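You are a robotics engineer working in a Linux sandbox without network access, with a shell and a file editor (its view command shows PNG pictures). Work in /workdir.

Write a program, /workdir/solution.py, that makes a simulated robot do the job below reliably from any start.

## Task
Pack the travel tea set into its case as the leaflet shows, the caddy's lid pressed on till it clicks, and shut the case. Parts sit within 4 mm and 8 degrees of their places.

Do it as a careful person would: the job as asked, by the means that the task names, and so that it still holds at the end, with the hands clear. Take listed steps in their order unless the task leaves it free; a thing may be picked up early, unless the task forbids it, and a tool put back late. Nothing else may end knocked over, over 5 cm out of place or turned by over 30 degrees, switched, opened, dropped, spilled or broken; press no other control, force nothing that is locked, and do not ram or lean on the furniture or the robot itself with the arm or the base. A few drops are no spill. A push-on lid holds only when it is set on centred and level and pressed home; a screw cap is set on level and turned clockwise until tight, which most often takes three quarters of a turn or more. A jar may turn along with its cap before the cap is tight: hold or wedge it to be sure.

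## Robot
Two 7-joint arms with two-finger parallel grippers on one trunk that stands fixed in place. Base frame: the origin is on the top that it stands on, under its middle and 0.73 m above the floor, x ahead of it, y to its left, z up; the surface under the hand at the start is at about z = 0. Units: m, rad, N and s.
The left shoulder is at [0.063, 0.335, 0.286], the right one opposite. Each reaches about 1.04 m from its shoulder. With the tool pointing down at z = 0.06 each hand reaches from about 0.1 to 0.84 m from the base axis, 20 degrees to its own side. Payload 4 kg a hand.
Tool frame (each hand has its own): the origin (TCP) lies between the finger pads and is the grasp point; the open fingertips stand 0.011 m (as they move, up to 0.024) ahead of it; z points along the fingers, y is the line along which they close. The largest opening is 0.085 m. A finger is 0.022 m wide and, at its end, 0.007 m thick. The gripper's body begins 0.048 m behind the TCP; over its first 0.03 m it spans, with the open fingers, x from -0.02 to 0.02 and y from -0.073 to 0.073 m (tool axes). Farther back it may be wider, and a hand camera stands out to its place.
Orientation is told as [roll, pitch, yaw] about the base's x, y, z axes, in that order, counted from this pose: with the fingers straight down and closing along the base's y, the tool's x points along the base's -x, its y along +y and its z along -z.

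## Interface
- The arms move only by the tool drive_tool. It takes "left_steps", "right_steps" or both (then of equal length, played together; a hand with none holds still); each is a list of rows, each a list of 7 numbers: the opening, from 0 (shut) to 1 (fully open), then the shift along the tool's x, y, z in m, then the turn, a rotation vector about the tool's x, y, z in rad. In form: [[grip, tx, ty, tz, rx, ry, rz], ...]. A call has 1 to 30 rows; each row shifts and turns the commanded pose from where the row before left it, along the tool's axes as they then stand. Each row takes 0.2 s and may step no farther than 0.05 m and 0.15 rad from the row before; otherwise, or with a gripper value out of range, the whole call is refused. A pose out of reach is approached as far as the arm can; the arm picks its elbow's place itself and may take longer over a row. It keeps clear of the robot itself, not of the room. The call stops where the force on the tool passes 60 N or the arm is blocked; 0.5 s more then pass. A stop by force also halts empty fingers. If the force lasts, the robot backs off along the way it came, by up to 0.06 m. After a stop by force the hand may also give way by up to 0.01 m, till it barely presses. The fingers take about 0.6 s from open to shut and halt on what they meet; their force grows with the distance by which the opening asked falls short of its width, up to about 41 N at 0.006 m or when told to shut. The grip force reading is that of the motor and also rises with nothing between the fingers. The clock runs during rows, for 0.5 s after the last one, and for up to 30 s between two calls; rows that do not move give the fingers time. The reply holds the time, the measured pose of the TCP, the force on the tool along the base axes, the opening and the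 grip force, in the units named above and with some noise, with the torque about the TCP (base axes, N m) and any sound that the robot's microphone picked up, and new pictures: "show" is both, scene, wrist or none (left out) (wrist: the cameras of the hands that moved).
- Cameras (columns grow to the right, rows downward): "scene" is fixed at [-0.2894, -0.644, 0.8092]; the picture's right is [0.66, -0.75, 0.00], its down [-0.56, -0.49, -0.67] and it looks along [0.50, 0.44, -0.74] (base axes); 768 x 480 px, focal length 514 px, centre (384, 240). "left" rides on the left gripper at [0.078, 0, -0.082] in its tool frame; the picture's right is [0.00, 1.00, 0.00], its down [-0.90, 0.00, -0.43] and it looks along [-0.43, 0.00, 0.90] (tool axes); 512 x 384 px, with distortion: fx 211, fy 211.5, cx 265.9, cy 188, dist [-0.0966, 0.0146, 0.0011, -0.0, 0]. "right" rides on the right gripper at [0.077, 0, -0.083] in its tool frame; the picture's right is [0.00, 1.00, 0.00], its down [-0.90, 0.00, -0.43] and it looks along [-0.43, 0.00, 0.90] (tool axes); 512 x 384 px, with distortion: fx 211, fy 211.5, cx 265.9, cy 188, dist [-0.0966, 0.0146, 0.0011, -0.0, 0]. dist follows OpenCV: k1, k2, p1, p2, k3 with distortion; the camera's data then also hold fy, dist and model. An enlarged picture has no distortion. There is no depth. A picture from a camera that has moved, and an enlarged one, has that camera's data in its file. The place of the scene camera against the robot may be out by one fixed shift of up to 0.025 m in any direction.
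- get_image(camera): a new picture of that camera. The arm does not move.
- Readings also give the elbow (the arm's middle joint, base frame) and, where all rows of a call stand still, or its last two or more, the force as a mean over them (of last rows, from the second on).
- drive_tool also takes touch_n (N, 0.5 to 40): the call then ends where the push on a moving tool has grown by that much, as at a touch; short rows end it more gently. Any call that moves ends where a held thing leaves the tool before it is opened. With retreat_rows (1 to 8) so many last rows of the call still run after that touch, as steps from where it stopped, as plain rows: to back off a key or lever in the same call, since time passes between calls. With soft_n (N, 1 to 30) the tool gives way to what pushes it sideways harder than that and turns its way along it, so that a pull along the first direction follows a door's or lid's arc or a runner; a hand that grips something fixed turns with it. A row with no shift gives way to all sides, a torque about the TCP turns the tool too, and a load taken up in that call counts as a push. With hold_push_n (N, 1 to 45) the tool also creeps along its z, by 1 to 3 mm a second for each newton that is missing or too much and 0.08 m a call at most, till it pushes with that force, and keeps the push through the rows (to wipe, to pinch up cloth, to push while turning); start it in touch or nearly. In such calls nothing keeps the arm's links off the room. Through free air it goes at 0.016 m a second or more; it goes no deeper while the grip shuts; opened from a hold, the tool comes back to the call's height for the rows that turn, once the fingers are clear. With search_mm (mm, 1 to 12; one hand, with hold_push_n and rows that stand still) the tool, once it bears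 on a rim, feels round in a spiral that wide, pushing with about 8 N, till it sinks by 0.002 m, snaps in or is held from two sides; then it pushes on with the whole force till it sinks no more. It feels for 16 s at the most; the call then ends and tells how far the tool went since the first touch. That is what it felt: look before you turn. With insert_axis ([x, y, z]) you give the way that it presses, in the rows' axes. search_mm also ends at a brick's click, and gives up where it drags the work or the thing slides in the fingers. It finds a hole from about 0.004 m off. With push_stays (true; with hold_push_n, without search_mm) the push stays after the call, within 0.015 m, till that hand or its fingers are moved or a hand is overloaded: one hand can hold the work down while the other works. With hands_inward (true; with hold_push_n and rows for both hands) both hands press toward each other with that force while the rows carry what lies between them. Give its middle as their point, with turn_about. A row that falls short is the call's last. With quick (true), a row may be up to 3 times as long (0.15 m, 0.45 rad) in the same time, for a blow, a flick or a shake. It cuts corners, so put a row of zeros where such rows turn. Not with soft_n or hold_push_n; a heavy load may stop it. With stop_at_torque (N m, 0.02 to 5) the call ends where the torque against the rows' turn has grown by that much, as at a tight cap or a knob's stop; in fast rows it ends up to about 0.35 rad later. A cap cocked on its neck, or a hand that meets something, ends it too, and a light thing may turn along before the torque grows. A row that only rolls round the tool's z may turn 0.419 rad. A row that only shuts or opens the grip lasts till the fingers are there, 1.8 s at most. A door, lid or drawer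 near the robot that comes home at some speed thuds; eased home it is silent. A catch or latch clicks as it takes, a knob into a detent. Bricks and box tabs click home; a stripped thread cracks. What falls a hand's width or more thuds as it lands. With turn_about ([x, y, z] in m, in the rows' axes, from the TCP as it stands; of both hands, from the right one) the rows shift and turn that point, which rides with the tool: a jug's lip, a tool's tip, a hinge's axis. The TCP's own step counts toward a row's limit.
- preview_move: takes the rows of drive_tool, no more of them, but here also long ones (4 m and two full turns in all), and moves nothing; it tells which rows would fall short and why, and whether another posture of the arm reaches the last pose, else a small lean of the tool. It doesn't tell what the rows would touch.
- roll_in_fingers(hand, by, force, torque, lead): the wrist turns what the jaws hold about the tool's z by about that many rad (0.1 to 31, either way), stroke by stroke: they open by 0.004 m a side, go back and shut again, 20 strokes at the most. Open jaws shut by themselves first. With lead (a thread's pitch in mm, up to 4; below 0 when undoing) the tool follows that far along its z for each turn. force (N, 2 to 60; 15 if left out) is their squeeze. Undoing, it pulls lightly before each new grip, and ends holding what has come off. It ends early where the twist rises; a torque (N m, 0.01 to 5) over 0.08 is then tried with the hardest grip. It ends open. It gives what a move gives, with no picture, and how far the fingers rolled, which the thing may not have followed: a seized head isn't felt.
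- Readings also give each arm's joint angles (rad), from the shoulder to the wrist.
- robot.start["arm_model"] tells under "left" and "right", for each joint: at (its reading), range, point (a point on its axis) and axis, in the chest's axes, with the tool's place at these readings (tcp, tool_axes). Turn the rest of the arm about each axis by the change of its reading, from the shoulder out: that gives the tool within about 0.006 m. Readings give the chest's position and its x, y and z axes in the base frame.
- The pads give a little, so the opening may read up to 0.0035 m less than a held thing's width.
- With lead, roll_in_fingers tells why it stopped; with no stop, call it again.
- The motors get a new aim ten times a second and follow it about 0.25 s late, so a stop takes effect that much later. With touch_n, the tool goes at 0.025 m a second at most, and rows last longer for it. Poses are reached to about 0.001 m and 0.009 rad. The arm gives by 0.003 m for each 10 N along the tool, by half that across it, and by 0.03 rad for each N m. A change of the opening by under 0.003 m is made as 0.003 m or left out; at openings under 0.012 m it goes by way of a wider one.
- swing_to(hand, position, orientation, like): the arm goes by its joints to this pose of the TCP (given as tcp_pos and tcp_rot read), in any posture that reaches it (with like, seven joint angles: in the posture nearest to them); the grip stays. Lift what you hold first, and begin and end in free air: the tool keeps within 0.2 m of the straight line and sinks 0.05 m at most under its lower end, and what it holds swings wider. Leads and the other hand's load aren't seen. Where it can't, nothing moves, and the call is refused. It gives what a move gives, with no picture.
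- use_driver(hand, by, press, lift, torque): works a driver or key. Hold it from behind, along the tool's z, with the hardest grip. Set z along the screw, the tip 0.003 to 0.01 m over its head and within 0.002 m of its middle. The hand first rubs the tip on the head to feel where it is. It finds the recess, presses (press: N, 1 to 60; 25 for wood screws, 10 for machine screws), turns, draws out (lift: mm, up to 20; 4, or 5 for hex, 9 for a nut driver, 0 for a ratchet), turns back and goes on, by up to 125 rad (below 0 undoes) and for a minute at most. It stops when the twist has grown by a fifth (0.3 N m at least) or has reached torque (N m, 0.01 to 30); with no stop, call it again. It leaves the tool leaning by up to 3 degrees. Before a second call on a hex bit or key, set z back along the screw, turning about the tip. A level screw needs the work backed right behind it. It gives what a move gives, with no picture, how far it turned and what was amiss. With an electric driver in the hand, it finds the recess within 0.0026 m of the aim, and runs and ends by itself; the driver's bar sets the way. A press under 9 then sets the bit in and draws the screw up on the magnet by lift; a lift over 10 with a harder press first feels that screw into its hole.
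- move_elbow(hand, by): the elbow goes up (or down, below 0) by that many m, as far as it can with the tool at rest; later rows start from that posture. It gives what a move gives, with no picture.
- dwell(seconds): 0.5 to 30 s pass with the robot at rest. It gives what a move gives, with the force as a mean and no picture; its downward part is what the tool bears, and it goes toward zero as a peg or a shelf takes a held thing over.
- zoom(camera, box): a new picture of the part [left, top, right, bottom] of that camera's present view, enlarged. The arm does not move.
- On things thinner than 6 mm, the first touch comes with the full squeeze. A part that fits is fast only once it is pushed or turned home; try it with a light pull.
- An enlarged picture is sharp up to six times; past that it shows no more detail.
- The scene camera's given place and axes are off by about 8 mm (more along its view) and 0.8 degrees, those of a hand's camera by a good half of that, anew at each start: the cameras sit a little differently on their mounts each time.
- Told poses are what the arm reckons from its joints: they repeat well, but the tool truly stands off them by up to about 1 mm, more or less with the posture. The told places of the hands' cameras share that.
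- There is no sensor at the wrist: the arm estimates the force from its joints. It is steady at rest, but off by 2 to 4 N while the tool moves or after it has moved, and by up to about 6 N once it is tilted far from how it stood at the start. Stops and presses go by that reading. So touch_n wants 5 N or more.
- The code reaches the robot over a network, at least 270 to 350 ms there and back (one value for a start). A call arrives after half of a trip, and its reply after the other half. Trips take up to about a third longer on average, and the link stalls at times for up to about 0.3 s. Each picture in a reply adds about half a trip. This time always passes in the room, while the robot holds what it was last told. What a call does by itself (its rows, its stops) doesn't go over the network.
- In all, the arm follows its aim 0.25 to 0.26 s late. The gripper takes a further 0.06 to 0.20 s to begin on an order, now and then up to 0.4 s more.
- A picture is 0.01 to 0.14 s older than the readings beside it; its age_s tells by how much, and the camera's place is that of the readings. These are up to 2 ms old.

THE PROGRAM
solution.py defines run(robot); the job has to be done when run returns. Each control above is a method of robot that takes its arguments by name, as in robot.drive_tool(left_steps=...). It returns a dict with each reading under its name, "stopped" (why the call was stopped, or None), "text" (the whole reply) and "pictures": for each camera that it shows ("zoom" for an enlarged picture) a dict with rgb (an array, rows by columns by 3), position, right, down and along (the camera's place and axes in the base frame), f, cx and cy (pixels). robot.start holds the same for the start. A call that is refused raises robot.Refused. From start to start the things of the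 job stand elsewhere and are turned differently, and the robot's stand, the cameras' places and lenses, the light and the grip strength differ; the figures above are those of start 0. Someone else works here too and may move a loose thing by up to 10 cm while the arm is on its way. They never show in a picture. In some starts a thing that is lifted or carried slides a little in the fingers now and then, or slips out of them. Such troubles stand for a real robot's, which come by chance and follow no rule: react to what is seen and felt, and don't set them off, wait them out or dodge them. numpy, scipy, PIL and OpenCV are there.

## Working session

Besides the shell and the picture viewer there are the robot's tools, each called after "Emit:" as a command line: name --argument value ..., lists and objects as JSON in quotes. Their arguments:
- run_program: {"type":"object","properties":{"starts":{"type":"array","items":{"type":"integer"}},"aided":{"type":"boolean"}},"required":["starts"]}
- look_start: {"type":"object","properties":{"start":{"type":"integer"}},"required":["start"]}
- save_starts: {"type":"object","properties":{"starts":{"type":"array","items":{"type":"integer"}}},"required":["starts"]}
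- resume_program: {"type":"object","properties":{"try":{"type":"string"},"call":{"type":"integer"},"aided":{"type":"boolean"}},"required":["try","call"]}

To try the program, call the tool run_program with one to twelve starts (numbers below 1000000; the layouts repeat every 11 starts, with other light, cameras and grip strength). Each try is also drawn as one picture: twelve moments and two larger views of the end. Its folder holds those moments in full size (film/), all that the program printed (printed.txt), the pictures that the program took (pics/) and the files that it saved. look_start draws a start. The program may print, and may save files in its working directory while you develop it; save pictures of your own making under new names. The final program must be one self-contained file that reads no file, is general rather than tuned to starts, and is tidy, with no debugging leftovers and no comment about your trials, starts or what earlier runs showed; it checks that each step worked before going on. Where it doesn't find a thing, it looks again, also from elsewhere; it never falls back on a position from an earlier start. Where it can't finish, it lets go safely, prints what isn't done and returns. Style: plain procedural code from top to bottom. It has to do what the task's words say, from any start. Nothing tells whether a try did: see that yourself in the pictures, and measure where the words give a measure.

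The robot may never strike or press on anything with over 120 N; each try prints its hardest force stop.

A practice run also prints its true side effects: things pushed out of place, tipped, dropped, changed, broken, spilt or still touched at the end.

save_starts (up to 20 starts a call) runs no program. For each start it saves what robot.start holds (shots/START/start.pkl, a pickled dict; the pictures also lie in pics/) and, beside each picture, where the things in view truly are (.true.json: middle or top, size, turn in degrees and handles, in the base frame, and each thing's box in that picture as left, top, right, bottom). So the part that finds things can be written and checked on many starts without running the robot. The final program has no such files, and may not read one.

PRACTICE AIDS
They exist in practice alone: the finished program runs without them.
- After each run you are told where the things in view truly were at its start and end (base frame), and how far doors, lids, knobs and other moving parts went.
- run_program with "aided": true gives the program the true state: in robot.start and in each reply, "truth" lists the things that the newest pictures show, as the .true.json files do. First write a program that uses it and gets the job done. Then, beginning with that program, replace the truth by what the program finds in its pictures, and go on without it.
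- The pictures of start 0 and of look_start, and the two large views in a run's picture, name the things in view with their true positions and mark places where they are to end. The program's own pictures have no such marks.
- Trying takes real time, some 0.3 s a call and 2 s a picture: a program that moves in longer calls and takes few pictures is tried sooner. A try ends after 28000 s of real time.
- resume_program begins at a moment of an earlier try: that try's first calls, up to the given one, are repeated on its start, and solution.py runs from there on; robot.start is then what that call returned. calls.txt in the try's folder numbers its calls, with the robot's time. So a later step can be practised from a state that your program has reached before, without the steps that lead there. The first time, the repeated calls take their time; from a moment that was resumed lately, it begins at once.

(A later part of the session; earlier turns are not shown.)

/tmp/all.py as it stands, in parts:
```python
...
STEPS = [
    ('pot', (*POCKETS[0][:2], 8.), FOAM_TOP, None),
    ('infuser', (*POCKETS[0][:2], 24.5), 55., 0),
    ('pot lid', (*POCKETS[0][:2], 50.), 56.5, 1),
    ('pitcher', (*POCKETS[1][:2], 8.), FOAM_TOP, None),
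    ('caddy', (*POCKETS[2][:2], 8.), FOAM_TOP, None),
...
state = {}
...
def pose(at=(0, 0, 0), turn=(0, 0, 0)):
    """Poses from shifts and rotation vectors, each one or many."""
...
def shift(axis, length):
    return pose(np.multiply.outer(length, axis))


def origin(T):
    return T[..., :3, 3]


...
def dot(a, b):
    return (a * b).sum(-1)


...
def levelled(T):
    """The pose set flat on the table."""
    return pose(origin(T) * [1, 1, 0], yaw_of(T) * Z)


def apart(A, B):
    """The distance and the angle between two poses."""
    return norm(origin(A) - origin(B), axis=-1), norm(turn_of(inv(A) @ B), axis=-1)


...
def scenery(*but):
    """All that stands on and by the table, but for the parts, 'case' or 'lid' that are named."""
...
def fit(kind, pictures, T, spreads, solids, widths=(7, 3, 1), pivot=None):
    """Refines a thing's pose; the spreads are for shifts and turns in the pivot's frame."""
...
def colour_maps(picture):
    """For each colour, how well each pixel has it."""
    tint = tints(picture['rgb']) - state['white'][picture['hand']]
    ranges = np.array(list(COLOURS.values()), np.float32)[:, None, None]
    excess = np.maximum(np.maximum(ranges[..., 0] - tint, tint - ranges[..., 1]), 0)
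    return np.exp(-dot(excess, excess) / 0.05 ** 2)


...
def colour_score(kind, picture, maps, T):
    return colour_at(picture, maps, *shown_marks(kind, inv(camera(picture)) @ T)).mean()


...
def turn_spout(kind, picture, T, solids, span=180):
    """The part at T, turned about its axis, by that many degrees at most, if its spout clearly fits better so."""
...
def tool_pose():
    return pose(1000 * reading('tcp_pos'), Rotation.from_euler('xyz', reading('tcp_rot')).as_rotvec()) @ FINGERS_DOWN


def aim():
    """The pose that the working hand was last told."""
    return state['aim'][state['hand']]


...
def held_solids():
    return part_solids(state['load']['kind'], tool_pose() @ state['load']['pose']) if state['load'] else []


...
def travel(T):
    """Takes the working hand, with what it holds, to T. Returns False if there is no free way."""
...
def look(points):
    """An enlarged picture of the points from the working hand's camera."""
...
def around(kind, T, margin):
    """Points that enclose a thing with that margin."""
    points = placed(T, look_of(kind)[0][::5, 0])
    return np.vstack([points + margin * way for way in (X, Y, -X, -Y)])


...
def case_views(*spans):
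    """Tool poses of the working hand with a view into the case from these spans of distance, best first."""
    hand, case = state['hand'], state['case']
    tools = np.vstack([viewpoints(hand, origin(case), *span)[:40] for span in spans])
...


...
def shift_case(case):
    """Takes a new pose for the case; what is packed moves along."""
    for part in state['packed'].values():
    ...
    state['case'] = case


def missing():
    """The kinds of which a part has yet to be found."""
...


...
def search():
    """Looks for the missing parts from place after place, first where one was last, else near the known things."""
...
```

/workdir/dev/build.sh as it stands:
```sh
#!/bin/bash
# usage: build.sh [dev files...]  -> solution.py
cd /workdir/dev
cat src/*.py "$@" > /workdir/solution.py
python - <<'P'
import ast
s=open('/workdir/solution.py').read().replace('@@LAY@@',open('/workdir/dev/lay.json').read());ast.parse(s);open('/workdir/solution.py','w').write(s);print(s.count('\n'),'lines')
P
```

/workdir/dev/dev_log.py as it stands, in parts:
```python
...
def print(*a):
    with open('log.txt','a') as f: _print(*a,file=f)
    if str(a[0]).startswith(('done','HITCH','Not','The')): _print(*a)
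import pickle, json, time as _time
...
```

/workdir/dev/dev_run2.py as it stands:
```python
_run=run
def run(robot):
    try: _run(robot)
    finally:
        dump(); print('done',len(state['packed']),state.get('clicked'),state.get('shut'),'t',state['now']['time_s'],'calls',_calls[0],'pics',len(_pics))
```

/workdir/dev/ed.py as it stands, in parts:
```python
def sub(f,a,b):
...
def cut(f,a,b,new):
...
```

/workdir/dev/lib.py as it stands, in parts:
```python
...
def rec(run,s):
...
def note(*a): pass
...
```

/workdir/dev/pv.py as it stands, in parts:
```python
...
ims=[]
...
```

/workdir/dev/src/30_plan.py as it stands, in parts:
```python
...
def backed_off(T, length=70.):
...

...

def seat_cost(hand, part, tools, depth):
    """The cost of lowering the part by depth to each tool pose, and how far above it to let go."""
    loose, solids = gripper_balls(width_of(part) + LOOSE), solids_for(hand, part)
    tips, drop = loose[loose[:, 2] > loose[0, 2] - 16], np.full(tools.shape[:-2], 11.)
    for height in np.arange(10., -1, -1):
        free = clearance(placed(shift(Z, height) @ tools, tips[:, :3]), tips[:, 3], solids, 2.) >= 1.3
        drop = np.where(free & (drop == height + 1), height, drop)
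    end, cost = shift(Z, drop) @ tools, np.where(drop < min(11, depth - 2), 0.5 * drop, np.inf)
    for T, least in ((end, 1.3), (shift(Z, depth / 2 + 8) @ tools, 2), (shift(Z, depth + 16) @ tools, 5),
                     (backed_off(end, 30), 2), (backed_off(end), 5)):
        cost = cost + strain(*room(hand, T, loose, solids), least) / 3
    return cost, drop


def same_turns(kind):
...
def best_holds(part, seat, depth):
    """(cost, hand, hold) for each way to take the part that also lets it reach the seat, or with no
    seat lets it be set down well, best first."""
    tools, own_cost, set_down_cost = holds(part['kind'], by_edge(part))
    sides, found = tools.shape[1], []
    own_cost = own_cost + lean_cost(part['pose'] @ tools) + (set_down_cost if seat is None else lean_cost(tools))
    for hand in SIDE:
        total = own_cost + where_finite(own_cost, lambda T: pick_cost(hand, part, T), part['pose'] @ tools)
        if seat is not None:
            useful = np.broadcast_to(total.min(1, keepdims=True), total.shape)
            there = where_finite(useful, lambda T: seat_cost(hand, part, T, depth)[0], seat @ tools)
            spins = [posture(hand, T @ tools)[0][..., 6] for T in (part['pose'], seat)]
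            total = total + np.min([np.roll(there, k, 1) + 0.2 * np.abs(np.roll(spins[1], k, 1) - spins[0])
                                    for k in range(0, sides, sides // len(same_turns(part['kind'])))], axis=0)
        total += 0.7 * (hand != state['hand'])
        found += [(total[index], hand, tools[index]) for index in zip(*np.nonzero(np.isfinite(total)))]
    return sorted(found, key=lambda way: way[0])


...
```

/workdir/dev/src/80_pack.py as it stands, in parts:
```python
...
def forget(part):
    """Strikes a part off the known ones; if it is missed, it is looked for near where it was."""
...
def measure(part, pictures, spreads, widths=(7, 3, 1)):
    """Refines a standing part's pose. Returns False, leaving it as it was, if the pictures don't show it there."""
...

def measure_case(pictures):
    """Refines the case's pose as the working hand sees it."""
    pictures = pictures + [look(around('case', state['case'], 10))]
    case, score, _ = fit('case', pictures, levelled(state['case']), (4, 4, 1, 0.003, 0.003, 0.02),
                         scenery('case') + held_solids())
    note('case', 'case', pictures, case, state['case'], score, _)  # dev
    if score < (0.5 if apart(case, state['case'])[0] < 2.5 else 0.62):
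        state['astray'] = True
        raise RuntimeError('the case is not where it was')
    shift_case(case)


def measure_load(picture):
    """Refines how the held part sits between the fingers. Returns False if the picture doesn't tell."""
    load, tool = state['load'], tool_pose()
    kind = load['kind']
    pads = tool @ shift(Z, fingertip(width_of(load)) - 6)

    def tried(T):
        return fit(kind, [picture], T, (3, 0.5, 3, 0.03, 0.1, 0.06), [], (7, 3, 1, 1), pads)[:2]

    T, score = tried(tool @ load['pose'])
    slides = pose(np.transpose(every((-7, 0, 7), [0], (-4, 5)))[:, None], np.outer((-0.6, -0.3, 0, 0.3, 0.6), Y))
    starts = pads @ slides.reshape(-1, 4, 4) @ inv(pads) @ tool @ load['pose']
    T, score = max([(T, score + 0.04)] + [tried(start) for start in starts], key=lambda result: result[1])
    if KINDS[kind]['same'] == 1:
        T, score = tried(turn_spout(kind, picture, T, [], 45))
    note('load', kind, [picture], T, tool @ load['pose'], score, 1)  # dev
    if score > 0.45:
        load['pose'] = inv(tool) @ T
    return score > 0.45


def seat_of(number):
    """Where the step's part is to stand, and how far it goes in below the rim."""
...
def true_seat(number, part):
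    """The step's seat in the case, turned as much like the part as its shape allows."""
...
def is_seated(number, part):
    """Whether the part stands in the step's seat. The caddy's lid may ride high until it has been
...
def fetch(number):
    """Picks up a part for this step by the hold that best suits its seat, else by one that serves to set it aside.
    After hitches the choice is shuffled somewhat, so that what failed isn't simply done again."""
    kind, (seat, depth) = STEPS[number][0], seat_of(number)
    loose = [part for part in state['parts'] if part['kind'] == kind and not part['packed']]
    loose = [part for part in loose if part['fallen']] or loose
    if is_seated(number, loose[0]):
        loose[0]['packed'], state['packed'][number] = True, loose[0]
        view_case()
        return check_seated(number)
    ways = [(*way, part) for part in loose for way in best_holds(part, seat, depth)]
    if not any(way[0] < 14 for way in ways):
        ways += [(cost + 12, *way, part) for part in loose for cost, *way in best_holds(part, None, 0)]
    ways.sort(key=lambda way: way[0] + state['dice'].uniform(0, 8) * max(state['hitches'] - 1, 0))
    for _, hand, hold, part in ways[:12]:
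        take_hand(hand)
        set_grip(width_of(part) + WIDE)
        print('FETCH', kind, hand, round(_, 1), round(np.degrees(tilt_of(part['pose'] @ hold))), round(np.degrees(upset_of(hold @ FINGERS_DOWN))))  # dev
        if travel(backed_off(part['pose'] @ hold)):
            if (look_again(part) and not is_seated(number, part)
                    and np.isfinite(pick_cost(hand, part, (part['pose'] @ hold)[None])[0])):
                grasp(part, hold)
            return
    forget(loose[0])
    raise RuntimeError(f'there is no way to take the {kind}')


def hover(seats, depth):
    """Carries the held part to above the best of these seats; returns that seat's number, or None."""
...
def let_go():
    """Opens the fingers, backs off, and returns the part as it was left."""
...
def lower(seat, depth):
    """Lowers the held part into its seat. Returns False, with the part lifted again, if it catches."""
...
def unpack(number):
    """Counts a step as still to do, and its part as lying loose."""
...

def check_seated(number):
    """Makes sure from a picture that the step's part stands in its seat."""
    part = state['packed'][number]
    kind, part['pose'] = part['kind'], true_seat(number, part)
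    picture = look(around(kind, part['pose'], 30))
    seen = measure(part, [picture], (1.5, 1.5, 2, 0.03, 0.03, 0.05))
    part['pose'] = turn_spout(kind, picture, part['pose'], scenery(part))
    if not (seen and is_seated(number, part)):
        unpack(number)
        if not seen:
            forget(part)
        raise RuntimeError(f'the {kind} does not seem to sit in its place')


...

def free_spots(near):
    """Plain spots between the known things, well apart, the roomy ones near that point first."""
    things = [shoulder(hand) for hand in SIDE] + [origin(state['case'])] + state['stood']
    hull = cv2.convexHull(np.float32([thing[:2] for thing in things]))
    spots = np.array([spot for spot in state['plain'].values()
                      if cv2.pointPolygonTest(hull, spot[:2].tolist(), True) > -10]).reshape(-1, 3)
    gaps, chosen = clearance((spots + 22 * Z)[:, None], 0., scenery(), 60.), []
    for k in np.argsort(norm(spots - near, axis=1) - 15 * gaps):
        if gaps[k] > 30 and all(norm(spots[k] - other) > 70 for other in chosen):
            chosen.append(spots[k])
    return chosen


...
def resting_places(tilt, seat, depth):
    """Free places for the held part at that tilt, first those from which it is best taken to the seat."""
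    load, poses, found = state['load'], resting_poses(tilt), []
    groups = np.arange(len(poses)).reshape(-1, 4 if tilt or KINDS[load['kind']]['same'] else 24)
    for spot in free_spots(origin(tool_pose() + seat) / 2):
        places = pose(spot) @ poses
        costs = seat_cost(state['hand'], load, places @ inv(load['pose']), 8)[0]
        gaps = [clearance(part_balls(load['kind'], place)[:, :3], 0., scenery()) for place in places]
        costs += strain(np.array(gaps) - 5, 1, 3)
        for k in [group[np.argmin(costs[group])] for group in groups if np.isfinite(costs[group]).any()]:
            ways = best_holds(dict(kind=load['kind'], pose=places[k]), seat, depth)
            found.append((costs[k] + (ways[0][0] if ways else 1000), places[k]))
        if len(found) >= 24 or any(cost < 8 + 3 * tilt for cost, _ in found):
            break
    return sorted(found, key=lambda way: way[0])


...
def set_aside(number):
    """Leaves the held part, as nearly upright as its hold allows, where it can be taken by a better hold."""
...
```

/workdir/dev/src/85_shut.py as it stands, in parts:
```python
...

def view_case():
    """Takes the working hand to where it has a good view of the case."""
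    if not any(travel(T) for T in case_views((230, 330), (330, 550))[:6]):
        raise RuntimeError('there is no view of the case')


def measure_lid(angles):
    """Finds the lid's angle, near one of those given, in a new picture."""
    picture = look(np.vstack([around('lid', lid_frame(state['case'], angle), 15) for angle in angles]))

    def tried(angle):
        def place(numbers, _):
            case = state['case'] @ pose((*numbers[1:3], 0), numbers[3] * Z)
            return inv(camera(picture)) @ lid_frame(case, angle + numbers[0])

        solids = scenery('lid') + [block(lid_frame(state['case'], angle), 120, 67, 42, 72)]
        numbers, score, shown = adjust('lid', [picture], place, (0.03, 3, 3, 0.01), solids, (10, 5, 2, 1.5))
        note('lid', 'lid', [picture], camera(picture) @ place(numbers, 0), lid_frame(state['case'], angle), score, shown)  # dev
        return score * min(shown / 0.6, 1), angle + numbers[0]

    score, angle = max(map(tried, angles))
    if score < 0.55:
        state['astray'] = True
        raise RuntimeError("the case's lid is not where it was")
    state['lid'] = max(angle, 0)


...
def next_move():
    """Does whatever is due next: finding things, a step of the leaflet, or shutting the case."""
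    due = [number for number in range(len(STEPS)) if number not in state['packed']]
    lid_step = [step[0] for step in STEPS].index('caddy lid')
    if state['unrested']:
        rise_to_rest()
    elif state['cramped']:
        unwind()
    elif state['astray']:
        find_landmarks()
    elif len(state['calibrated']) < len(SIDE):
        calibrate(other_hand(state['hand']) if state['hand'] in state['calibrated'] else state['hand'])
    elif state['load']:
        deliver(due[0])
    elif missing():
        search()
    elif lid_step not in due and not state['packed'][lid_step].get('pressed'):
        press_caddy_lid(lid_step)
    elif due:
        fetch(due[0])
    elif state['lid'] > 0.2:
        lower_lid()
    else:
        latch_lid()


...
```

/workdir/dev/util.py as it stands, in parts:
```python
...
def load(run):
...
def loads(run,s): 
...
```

View /workdir/pics/a.png

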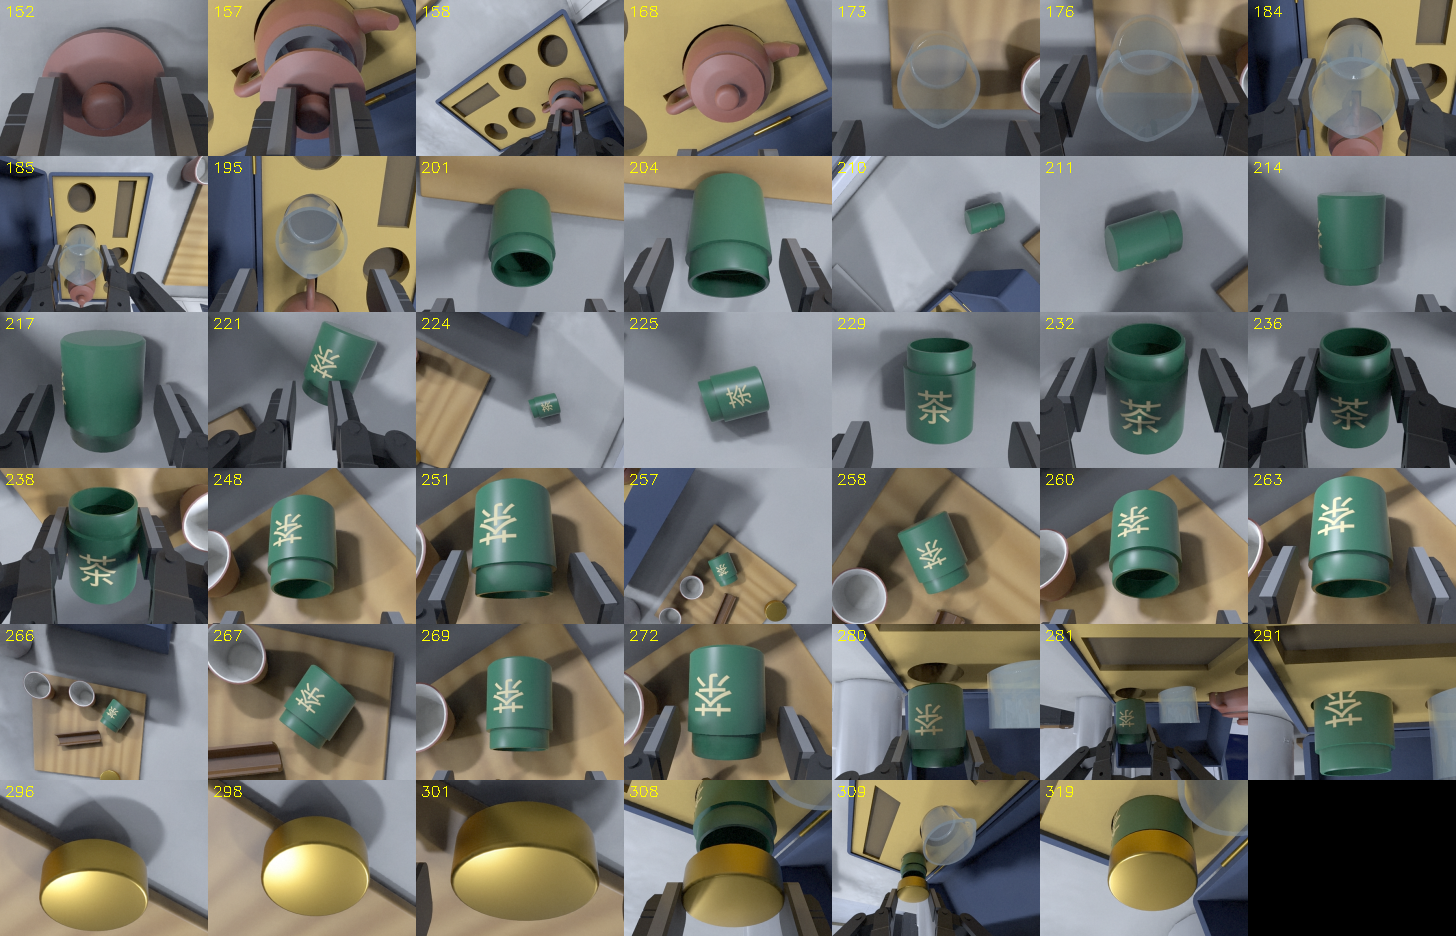

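```bash
cd /workdir/dev; export OMP_NUM_THREADS=1; cat > t42.py <<'E'
from lib import *
import lib
lib.tool_pose=lambda:lib._T
rows=[]
for run,s in [('029',s) for s in (100,101,104,105,110)]+[('027',s) for s in range(55,66)]:
  if s%2!=int(sys.argv[1]): continue
  d=rec(run,s)
  for n in d['notes']:
    if n['what']!='case' or len(n['pics'])<2: continue
    state.update(pickle.loads(n['state']));ps=[d['pics'][i] for i in n['pics']];lib._T=ps[-1]['tool']
    tr=[t for t in ps[-1]['truth'] or [] if t['name']=='travel tea case']
    c0=levelled(state['case']);so=scenery('case')+lib.held_solids()
    T,sc,sh=fit('case',ps,c0,(1.2,1.2,0.7,.003,.003,.006),so,(3,1.5,1))
    mv=[fit('case',ps,c0@pose(m),(1.2,1.2,0.7,.003,.003,.006),so,(3,1.5,1)) for m in ((7,0,0),(0,7,0))]
    rows.append((s,len(state['packed']),n['score'],sc,sh,*origin(inv(T)@n['T']),*origin(inv(c0)@T),mv[0][1],apart(mv[0][0],T)[0],mv[1][1],apart(mv[1][0],T)[0]))
np.save(f'/tmp/r{sys.argv[1]}.npy',rows)
E
python t42.py 0 & python t42.py 1; wait; python - <<'E'
import numpy as np
np.set_printoptions(precision=2,suppress=True,linewidth=200)
r=np.vstack([np.load('/tmp/r0.npy'),np.load('/tmp/r1.npy')]);print(len(r))
print('start step loose tight shown | loose-tight | tight-prior | moved x score,err  y score,err')
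print(r[(np.linalg.norm(r[:,5:8],axis=1)>0.8)|(r[:,3]<0.68)])
print('moved x accepted wrong',((r[:,11]>0.6)&(r[:,12]>2)).mean(),'y',((r[:,13]>0.6)&(r[:,14]>2)).mean())
print(np.percentile(np.abs(r[:,8:11]),[50,90,99],axis=0))
E
```

```text
182
start step loose tight shown | loose-tight | tight-prior | moved x score,err  y score,err
[[100.     9.     0.83   0.67   0.31  -0.08   0.42   6.18   0.     0.16   0.51   0.64   7.43   0.04   6.83]
 [110.    10.     0.62   0.62   0.23  -0.02  -0.11   0.19   0.1    0.56   1.09   0.39   5.84   0.42   4.81]
 [ 58.    10.     0.89   0.83   0.18  -1.59   0.3    0.52   0.2    1.51   0.92   0.82   5.93   0.35   6.39]
 [ 60.     9.     0.67   0.66   0.39   0.13  -0.     0.     0.39  -0.14   0.52   0.53   6.91   0.4    9.18]
 [ 62.     9.     0.56   0.56   0.3    0.01   0.01   0.03   0.18   0.48   0.49   0.51   7.13   0.33   6.87]
 [ 55.    10.     0.82   0.81   0.18   2.19  -0.4   -0.71   0.96  -0.66  -0.17   0.82   4.09   0.35   6.23]
 [ 55.    10.     0.82   0.85   0.17  -1.44   0.29   0.44  -0.26   0.14  -0.76   0.84   3.79   0.31   6.65]
 [ 65.    10.     0.65   0.63   0.26  -0.06  -0.01   0.27  -0.17  -0.22   0.91   0.31   6.28   0.51   5.21]]
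moved x accepted wrong 0.42857142857142855 y 0.005494505494505495
[[0.22 0.25 0.29]
 [0.85 0.85 0.72]
 [1.58 1.58 1.1 ]]
```

```bash
cd /workdir/dev; python - <<'E'
import glob,json
d='/workdir/runs/028_start110'
zc=[int(l.split()[0]) for l in open(d+'/calls.txt') if 'zoom' in l];fs=sorted(f for f in glob.glob(d+'/pics/*.json') if '/000_' not in f)
print([(c,round(j['f']),[round(x,2) for x in j['position']]) for c,j in ((c,json.load(open(f))) for c,f in zip(zc,fs)) if j['position'][2]>0.3 and c>150])
E
cat > /tmp/e.py <<'E'
import sys,re; sys.path.insert(0,'/workdir/dev')
from ed import *
cut('80_pack.py','def measure_case(pictures):','def measure_load','''def measure_case(pictures, leeway):
    """Refines the case's pose as the working hand sees it. Returns False, leaving it as it was, if the
    pictures don't show it within that leeway."""
    pictures = pictures + [look(around('case', state['case'], 10))]
    case, score, _ = fit('case', pictures, levelled(state['case']), (4, 4, 1, 0.003, 0.003, 0.02),
                         scenery('case') + held_solids())
    note('case', 'case', pictures, case, state['case'], score, _)  # dev
    found = score > 0.55 and apart(case, state['case'])[0] < leeway
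    if found:
        shift_case(case)
    return found


def survey_case():
    """Takes the working hand to where it has a good view of the case, and measures the case from there."""
    view_case()
    if not measure_case([], 20):
        state['astray'] = True
        raise RuntimeError('the case is not where it was')


''')
cut('85_shut.py','def view_case():','def measure_lid','')
sub('80_pack.py','def survey_case():\n    """Takes the working hand to where it has a good view of the case, and measures the case from there."""','''def view_case():
    """Takes the working hand to where it has a good view of the case."""
    if not any(travel(T) for T in case_views((230, 330), (330, 550))[:6]):
        raise RuntimeError('there is no view of the case')


def survey_case():
    """Measures the case from where the working hand has a good view of it."""''')
sub('85_shut.py',"""    view_case()
    measure_case([])
""","""    survey_case()
""")
sub('80_pack.py',"""        view_case()
        return check_seated(number)""","""        survey_case()
        return check_seated(number)""")
cut('80_pack.py','def check_seated(number):','def free_spots','''def measure_in_seat(number, part, picture):
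    """Measures a part that is expected in the step's seat. Returns whether the picture shows it there or close by."""
    part['pose'] = true_seat(number, part)
    seen = measure(part, [picture], (1.5, 1.5, 2, 0.03, 0.03, 0.05))
    part['pose'] = turn_spout(part['kind'], picture, part['pose'], scenery(part))
    return seen


def check_seated(number):
    """Makes sure from a picture that the step's part stands in its seat; in doubt, from a better view as well."""
    part, pictures = state['packed'][number], []
    for in_doubt in (False, True):
        if in_doubt:
            survey_case()
        pictures.append(look(around(part['kind'], true_seat(number, part), 30)))
        seen = any(measure_in_seat(number, part, picture) for picture in pictures)
        if seen and is_seated(number, part):
            return
    unpack(number)
    if not seen:
        forget(part)
    raise RuntimeError(f"the {part['kind']} does not seem to sit in its place")


def find_on_host(number):
    """Looks whether a lost part has landed on its host, where a search can hardly tell the two apart."""
    kind, _, _, host = STEPS[number]
    if host is not None and kind in missing() and state['missed'][1]:
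        survey_case()
        part = dict(kind=kind, pose=seat_of(number)[0], packed=False, fallen=True)
        picture = look(around(kind, part['pose'], 30))
        if (measure_in_seat(number, part, picture) and is_seated(number, part)
                and colour_score(kind, picture, colour_maps(picture), part['pose']) > 0.5):
            state['parts'].append(part)


def deliver(number):
    """Puts the held part into its seat; one that can't get there as it is held is set aside."""
    load, host, surveyed = state['load'], state['packed'].get(STEPS[number][3]), False
    kind = load['kind']
    for _ in range(4):
        seat, depth = seat_of(number)
        best = hover(seat @ same_turns(kind), depth)
        if best is None:
            break
        turn = same_turns(kind)[best]
        close = look(np.vstack([around(kind, T, 12) for T in (seat @ turn, tool_pose() @ load['pose'])]))
        if not measure_load(close):
            break
        if measure_case([close], 3) or surveyed:
            if host:
                host['pose'] = true_seat(STEPS[number][3], host)
                measure(host, [close], (0.8, 0.8, 0.1, 0.003, 0.003, 0.04), (3, 1, 1))
            seat = seat_of(number)[0] @ turn
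            if np.dot(apart(aim() @ load['pose'], shift(Z, depth + 16) @ seat), (1 / 8, 1 / 0.12)) > 1:
                continue
            if lower(seat, depth):
                state['packed'][number] = let_go()
                state['packed'][number].update(pose=seat, packed=True)
                return check_seated(number)
        if not surveyed:
            survey_case()
            surveyed = True
    state['hitches'] += 1
    set_aside(number)


''')
sub('85_shut.py',"""    elif missing():
        search()""","""    elif missing():
        find_on_host(due[0])
        search()""")
sub('30_plan.py','''def seat_cost(hand, part, tools, depth):
    """The cost of lowering the part by depth to each tool pose, and how far above it to let go."""''','''def seat_cost(hand, part, tools, depth, spare=0.):
    """The cost of lowering the part by depth to each tool pose with that much room to spare, and how
    far above the pose to let go."""''')
sub('30_plan.py',"""    for T, least in ((end, 1.3), (shift(Z, depth / 2 + 8) @ tools, 2), (shift(Z, depth + 16) @ tools, 5),
                     (backed_off(end, 30), 2), (backed_off(end), 5)):""","""    for T, least in ((end, 1.3), (shift(Z, depth / 2 + 8) @ tools, 2), (shift(Z, depth + 16) @ tools, 2.5 + spare),
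                     (backed_off(end, 30), 2), (backed_off(end), 2.5 + spare)):""")
sub('30_plan.py',"seat_cost(hand, part, T, depth)[0], seat @ tools)","seat_cost(hand, part, T, depth, 2.5)[0], seat @ tools)")
sub('80_pack.py',"places @ inv(load['pose']), 8)[0]","places @ inv(load['pose']), 8, 2.5)[0]")
E
python /tmp/e.py; ./final.sh
```

```text
[(431, 245, [0.22, -0.26, 0.44]), (432, 388, [0.22, -0.26, 0.44]), (433, 396, [0.22, -0.26, 0.44]), (599, 245, [0.19, -0.25, 0.43]), (600, 378, [0.19, -0.25, 0.43]), (602, 597, [0.16, -0.23, 0.47]), (603, 1229, [0.16, -0.23, 0.47])]
2170 lines
unused top set()
```

```bash
cd /workdir/dev; sed -n '572,600p' ../runs/028_start110/calls.txt | tr '\n' ';'; python pv.py 028 110 $(awk '/zoom/ && $1>570 && $1<612 {print $1}' ../runs/028_start110/calls.txt | head -9)
```

```text
572 1041.0 s drive_tool;573 1041.4 s zoom;574 1044.2 s drive_tool;575 1046.6 s drive_tool;576 1046.9 s zoom;577 1048.5 s drive_tool;578 1049.8 s drive_tool;579 1051.4 s drive_tool;580 1051.7 s zoom;581 1054.6 s drive_tool;582 1054.9 s zoom;583 1058.0 s drive_tool;584 1059.4 s drive_tool;585 1061.2 s drive_tool;586 1063.2 s drive_tool;587 1064.6 s drive_tool;588 1065.8 s drive_tool;589 1066.1 s zoom;590 1069.0 s drive_tool;591 1071.4 s drive_tool;592 1071.7 s zoom;593 1073.3 s drive_tool;594 1074.5 s drive_tool;595 1076.3 s drive_tool;596 1077.7 s drive_tool;597 1079.6 s drive_tool;598 1081.9 s drive_tool;599 1082.2 s zoom;600 1103.4 s zoom;183 183 ['628_zoom.png', '631_zoom.png', '635_zoom.png', '637_zoom.png', '644_zoom.png', '647_zoom.png', '655_zoom.png', '656_zoom.png', '658_zoom.png']
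```

View /workdir/pics/a.png

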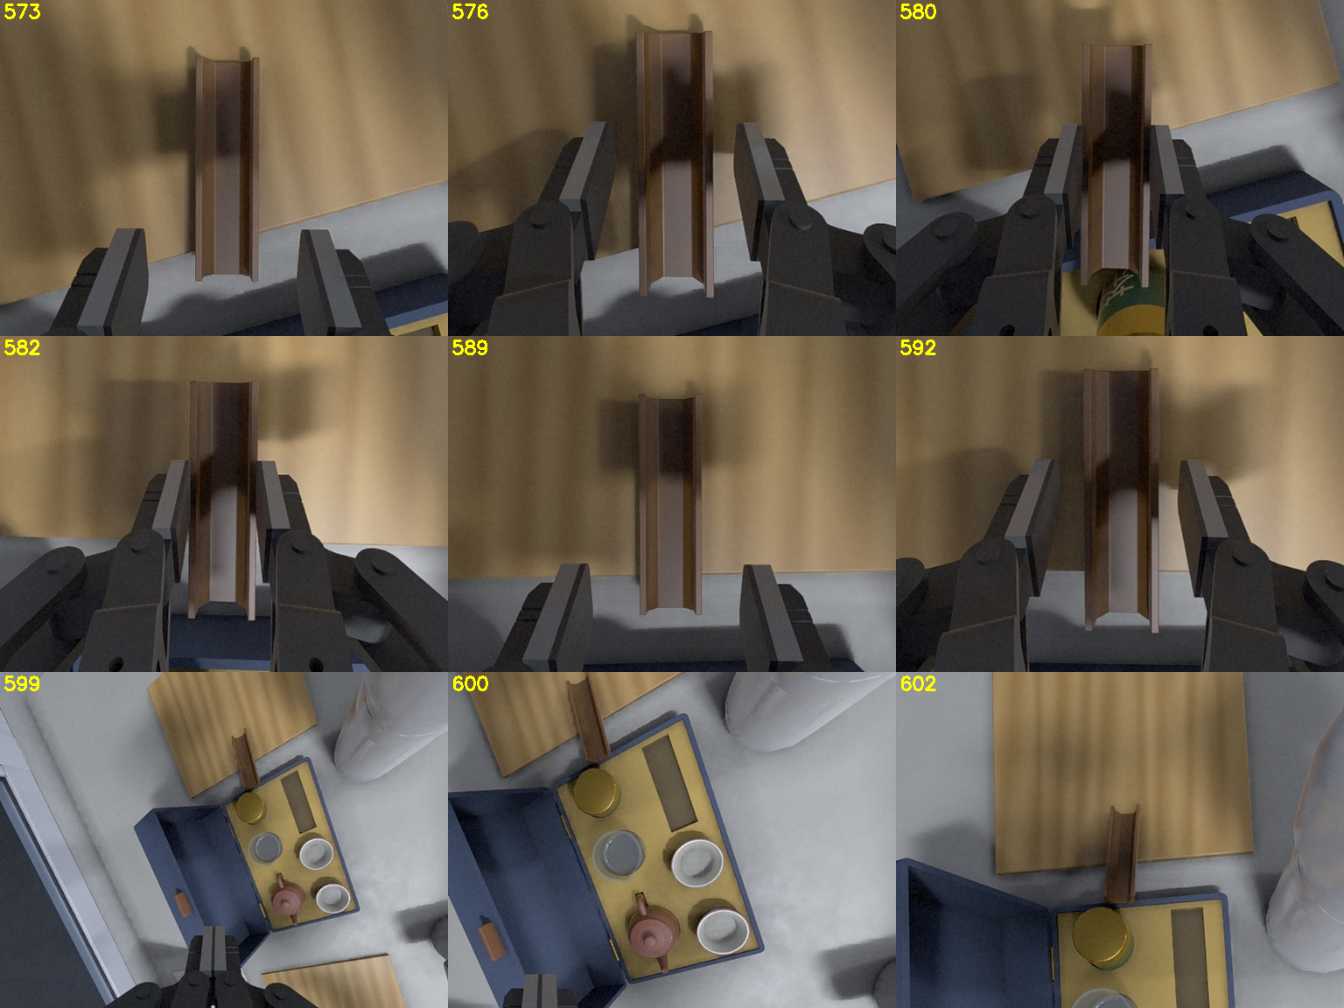

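```bash
cd /workdir/dev; ./build.sh dev_log.py dev_run2.py; sed -i "s/startswith(('done','HITCH','Not','The'))/startswith(('done','HITCH','Not','The c','The a'))/" dev_log.py; ./build.sh dev_log.py dev_run2.py
```

```text
2246 lines
2246 lines
```

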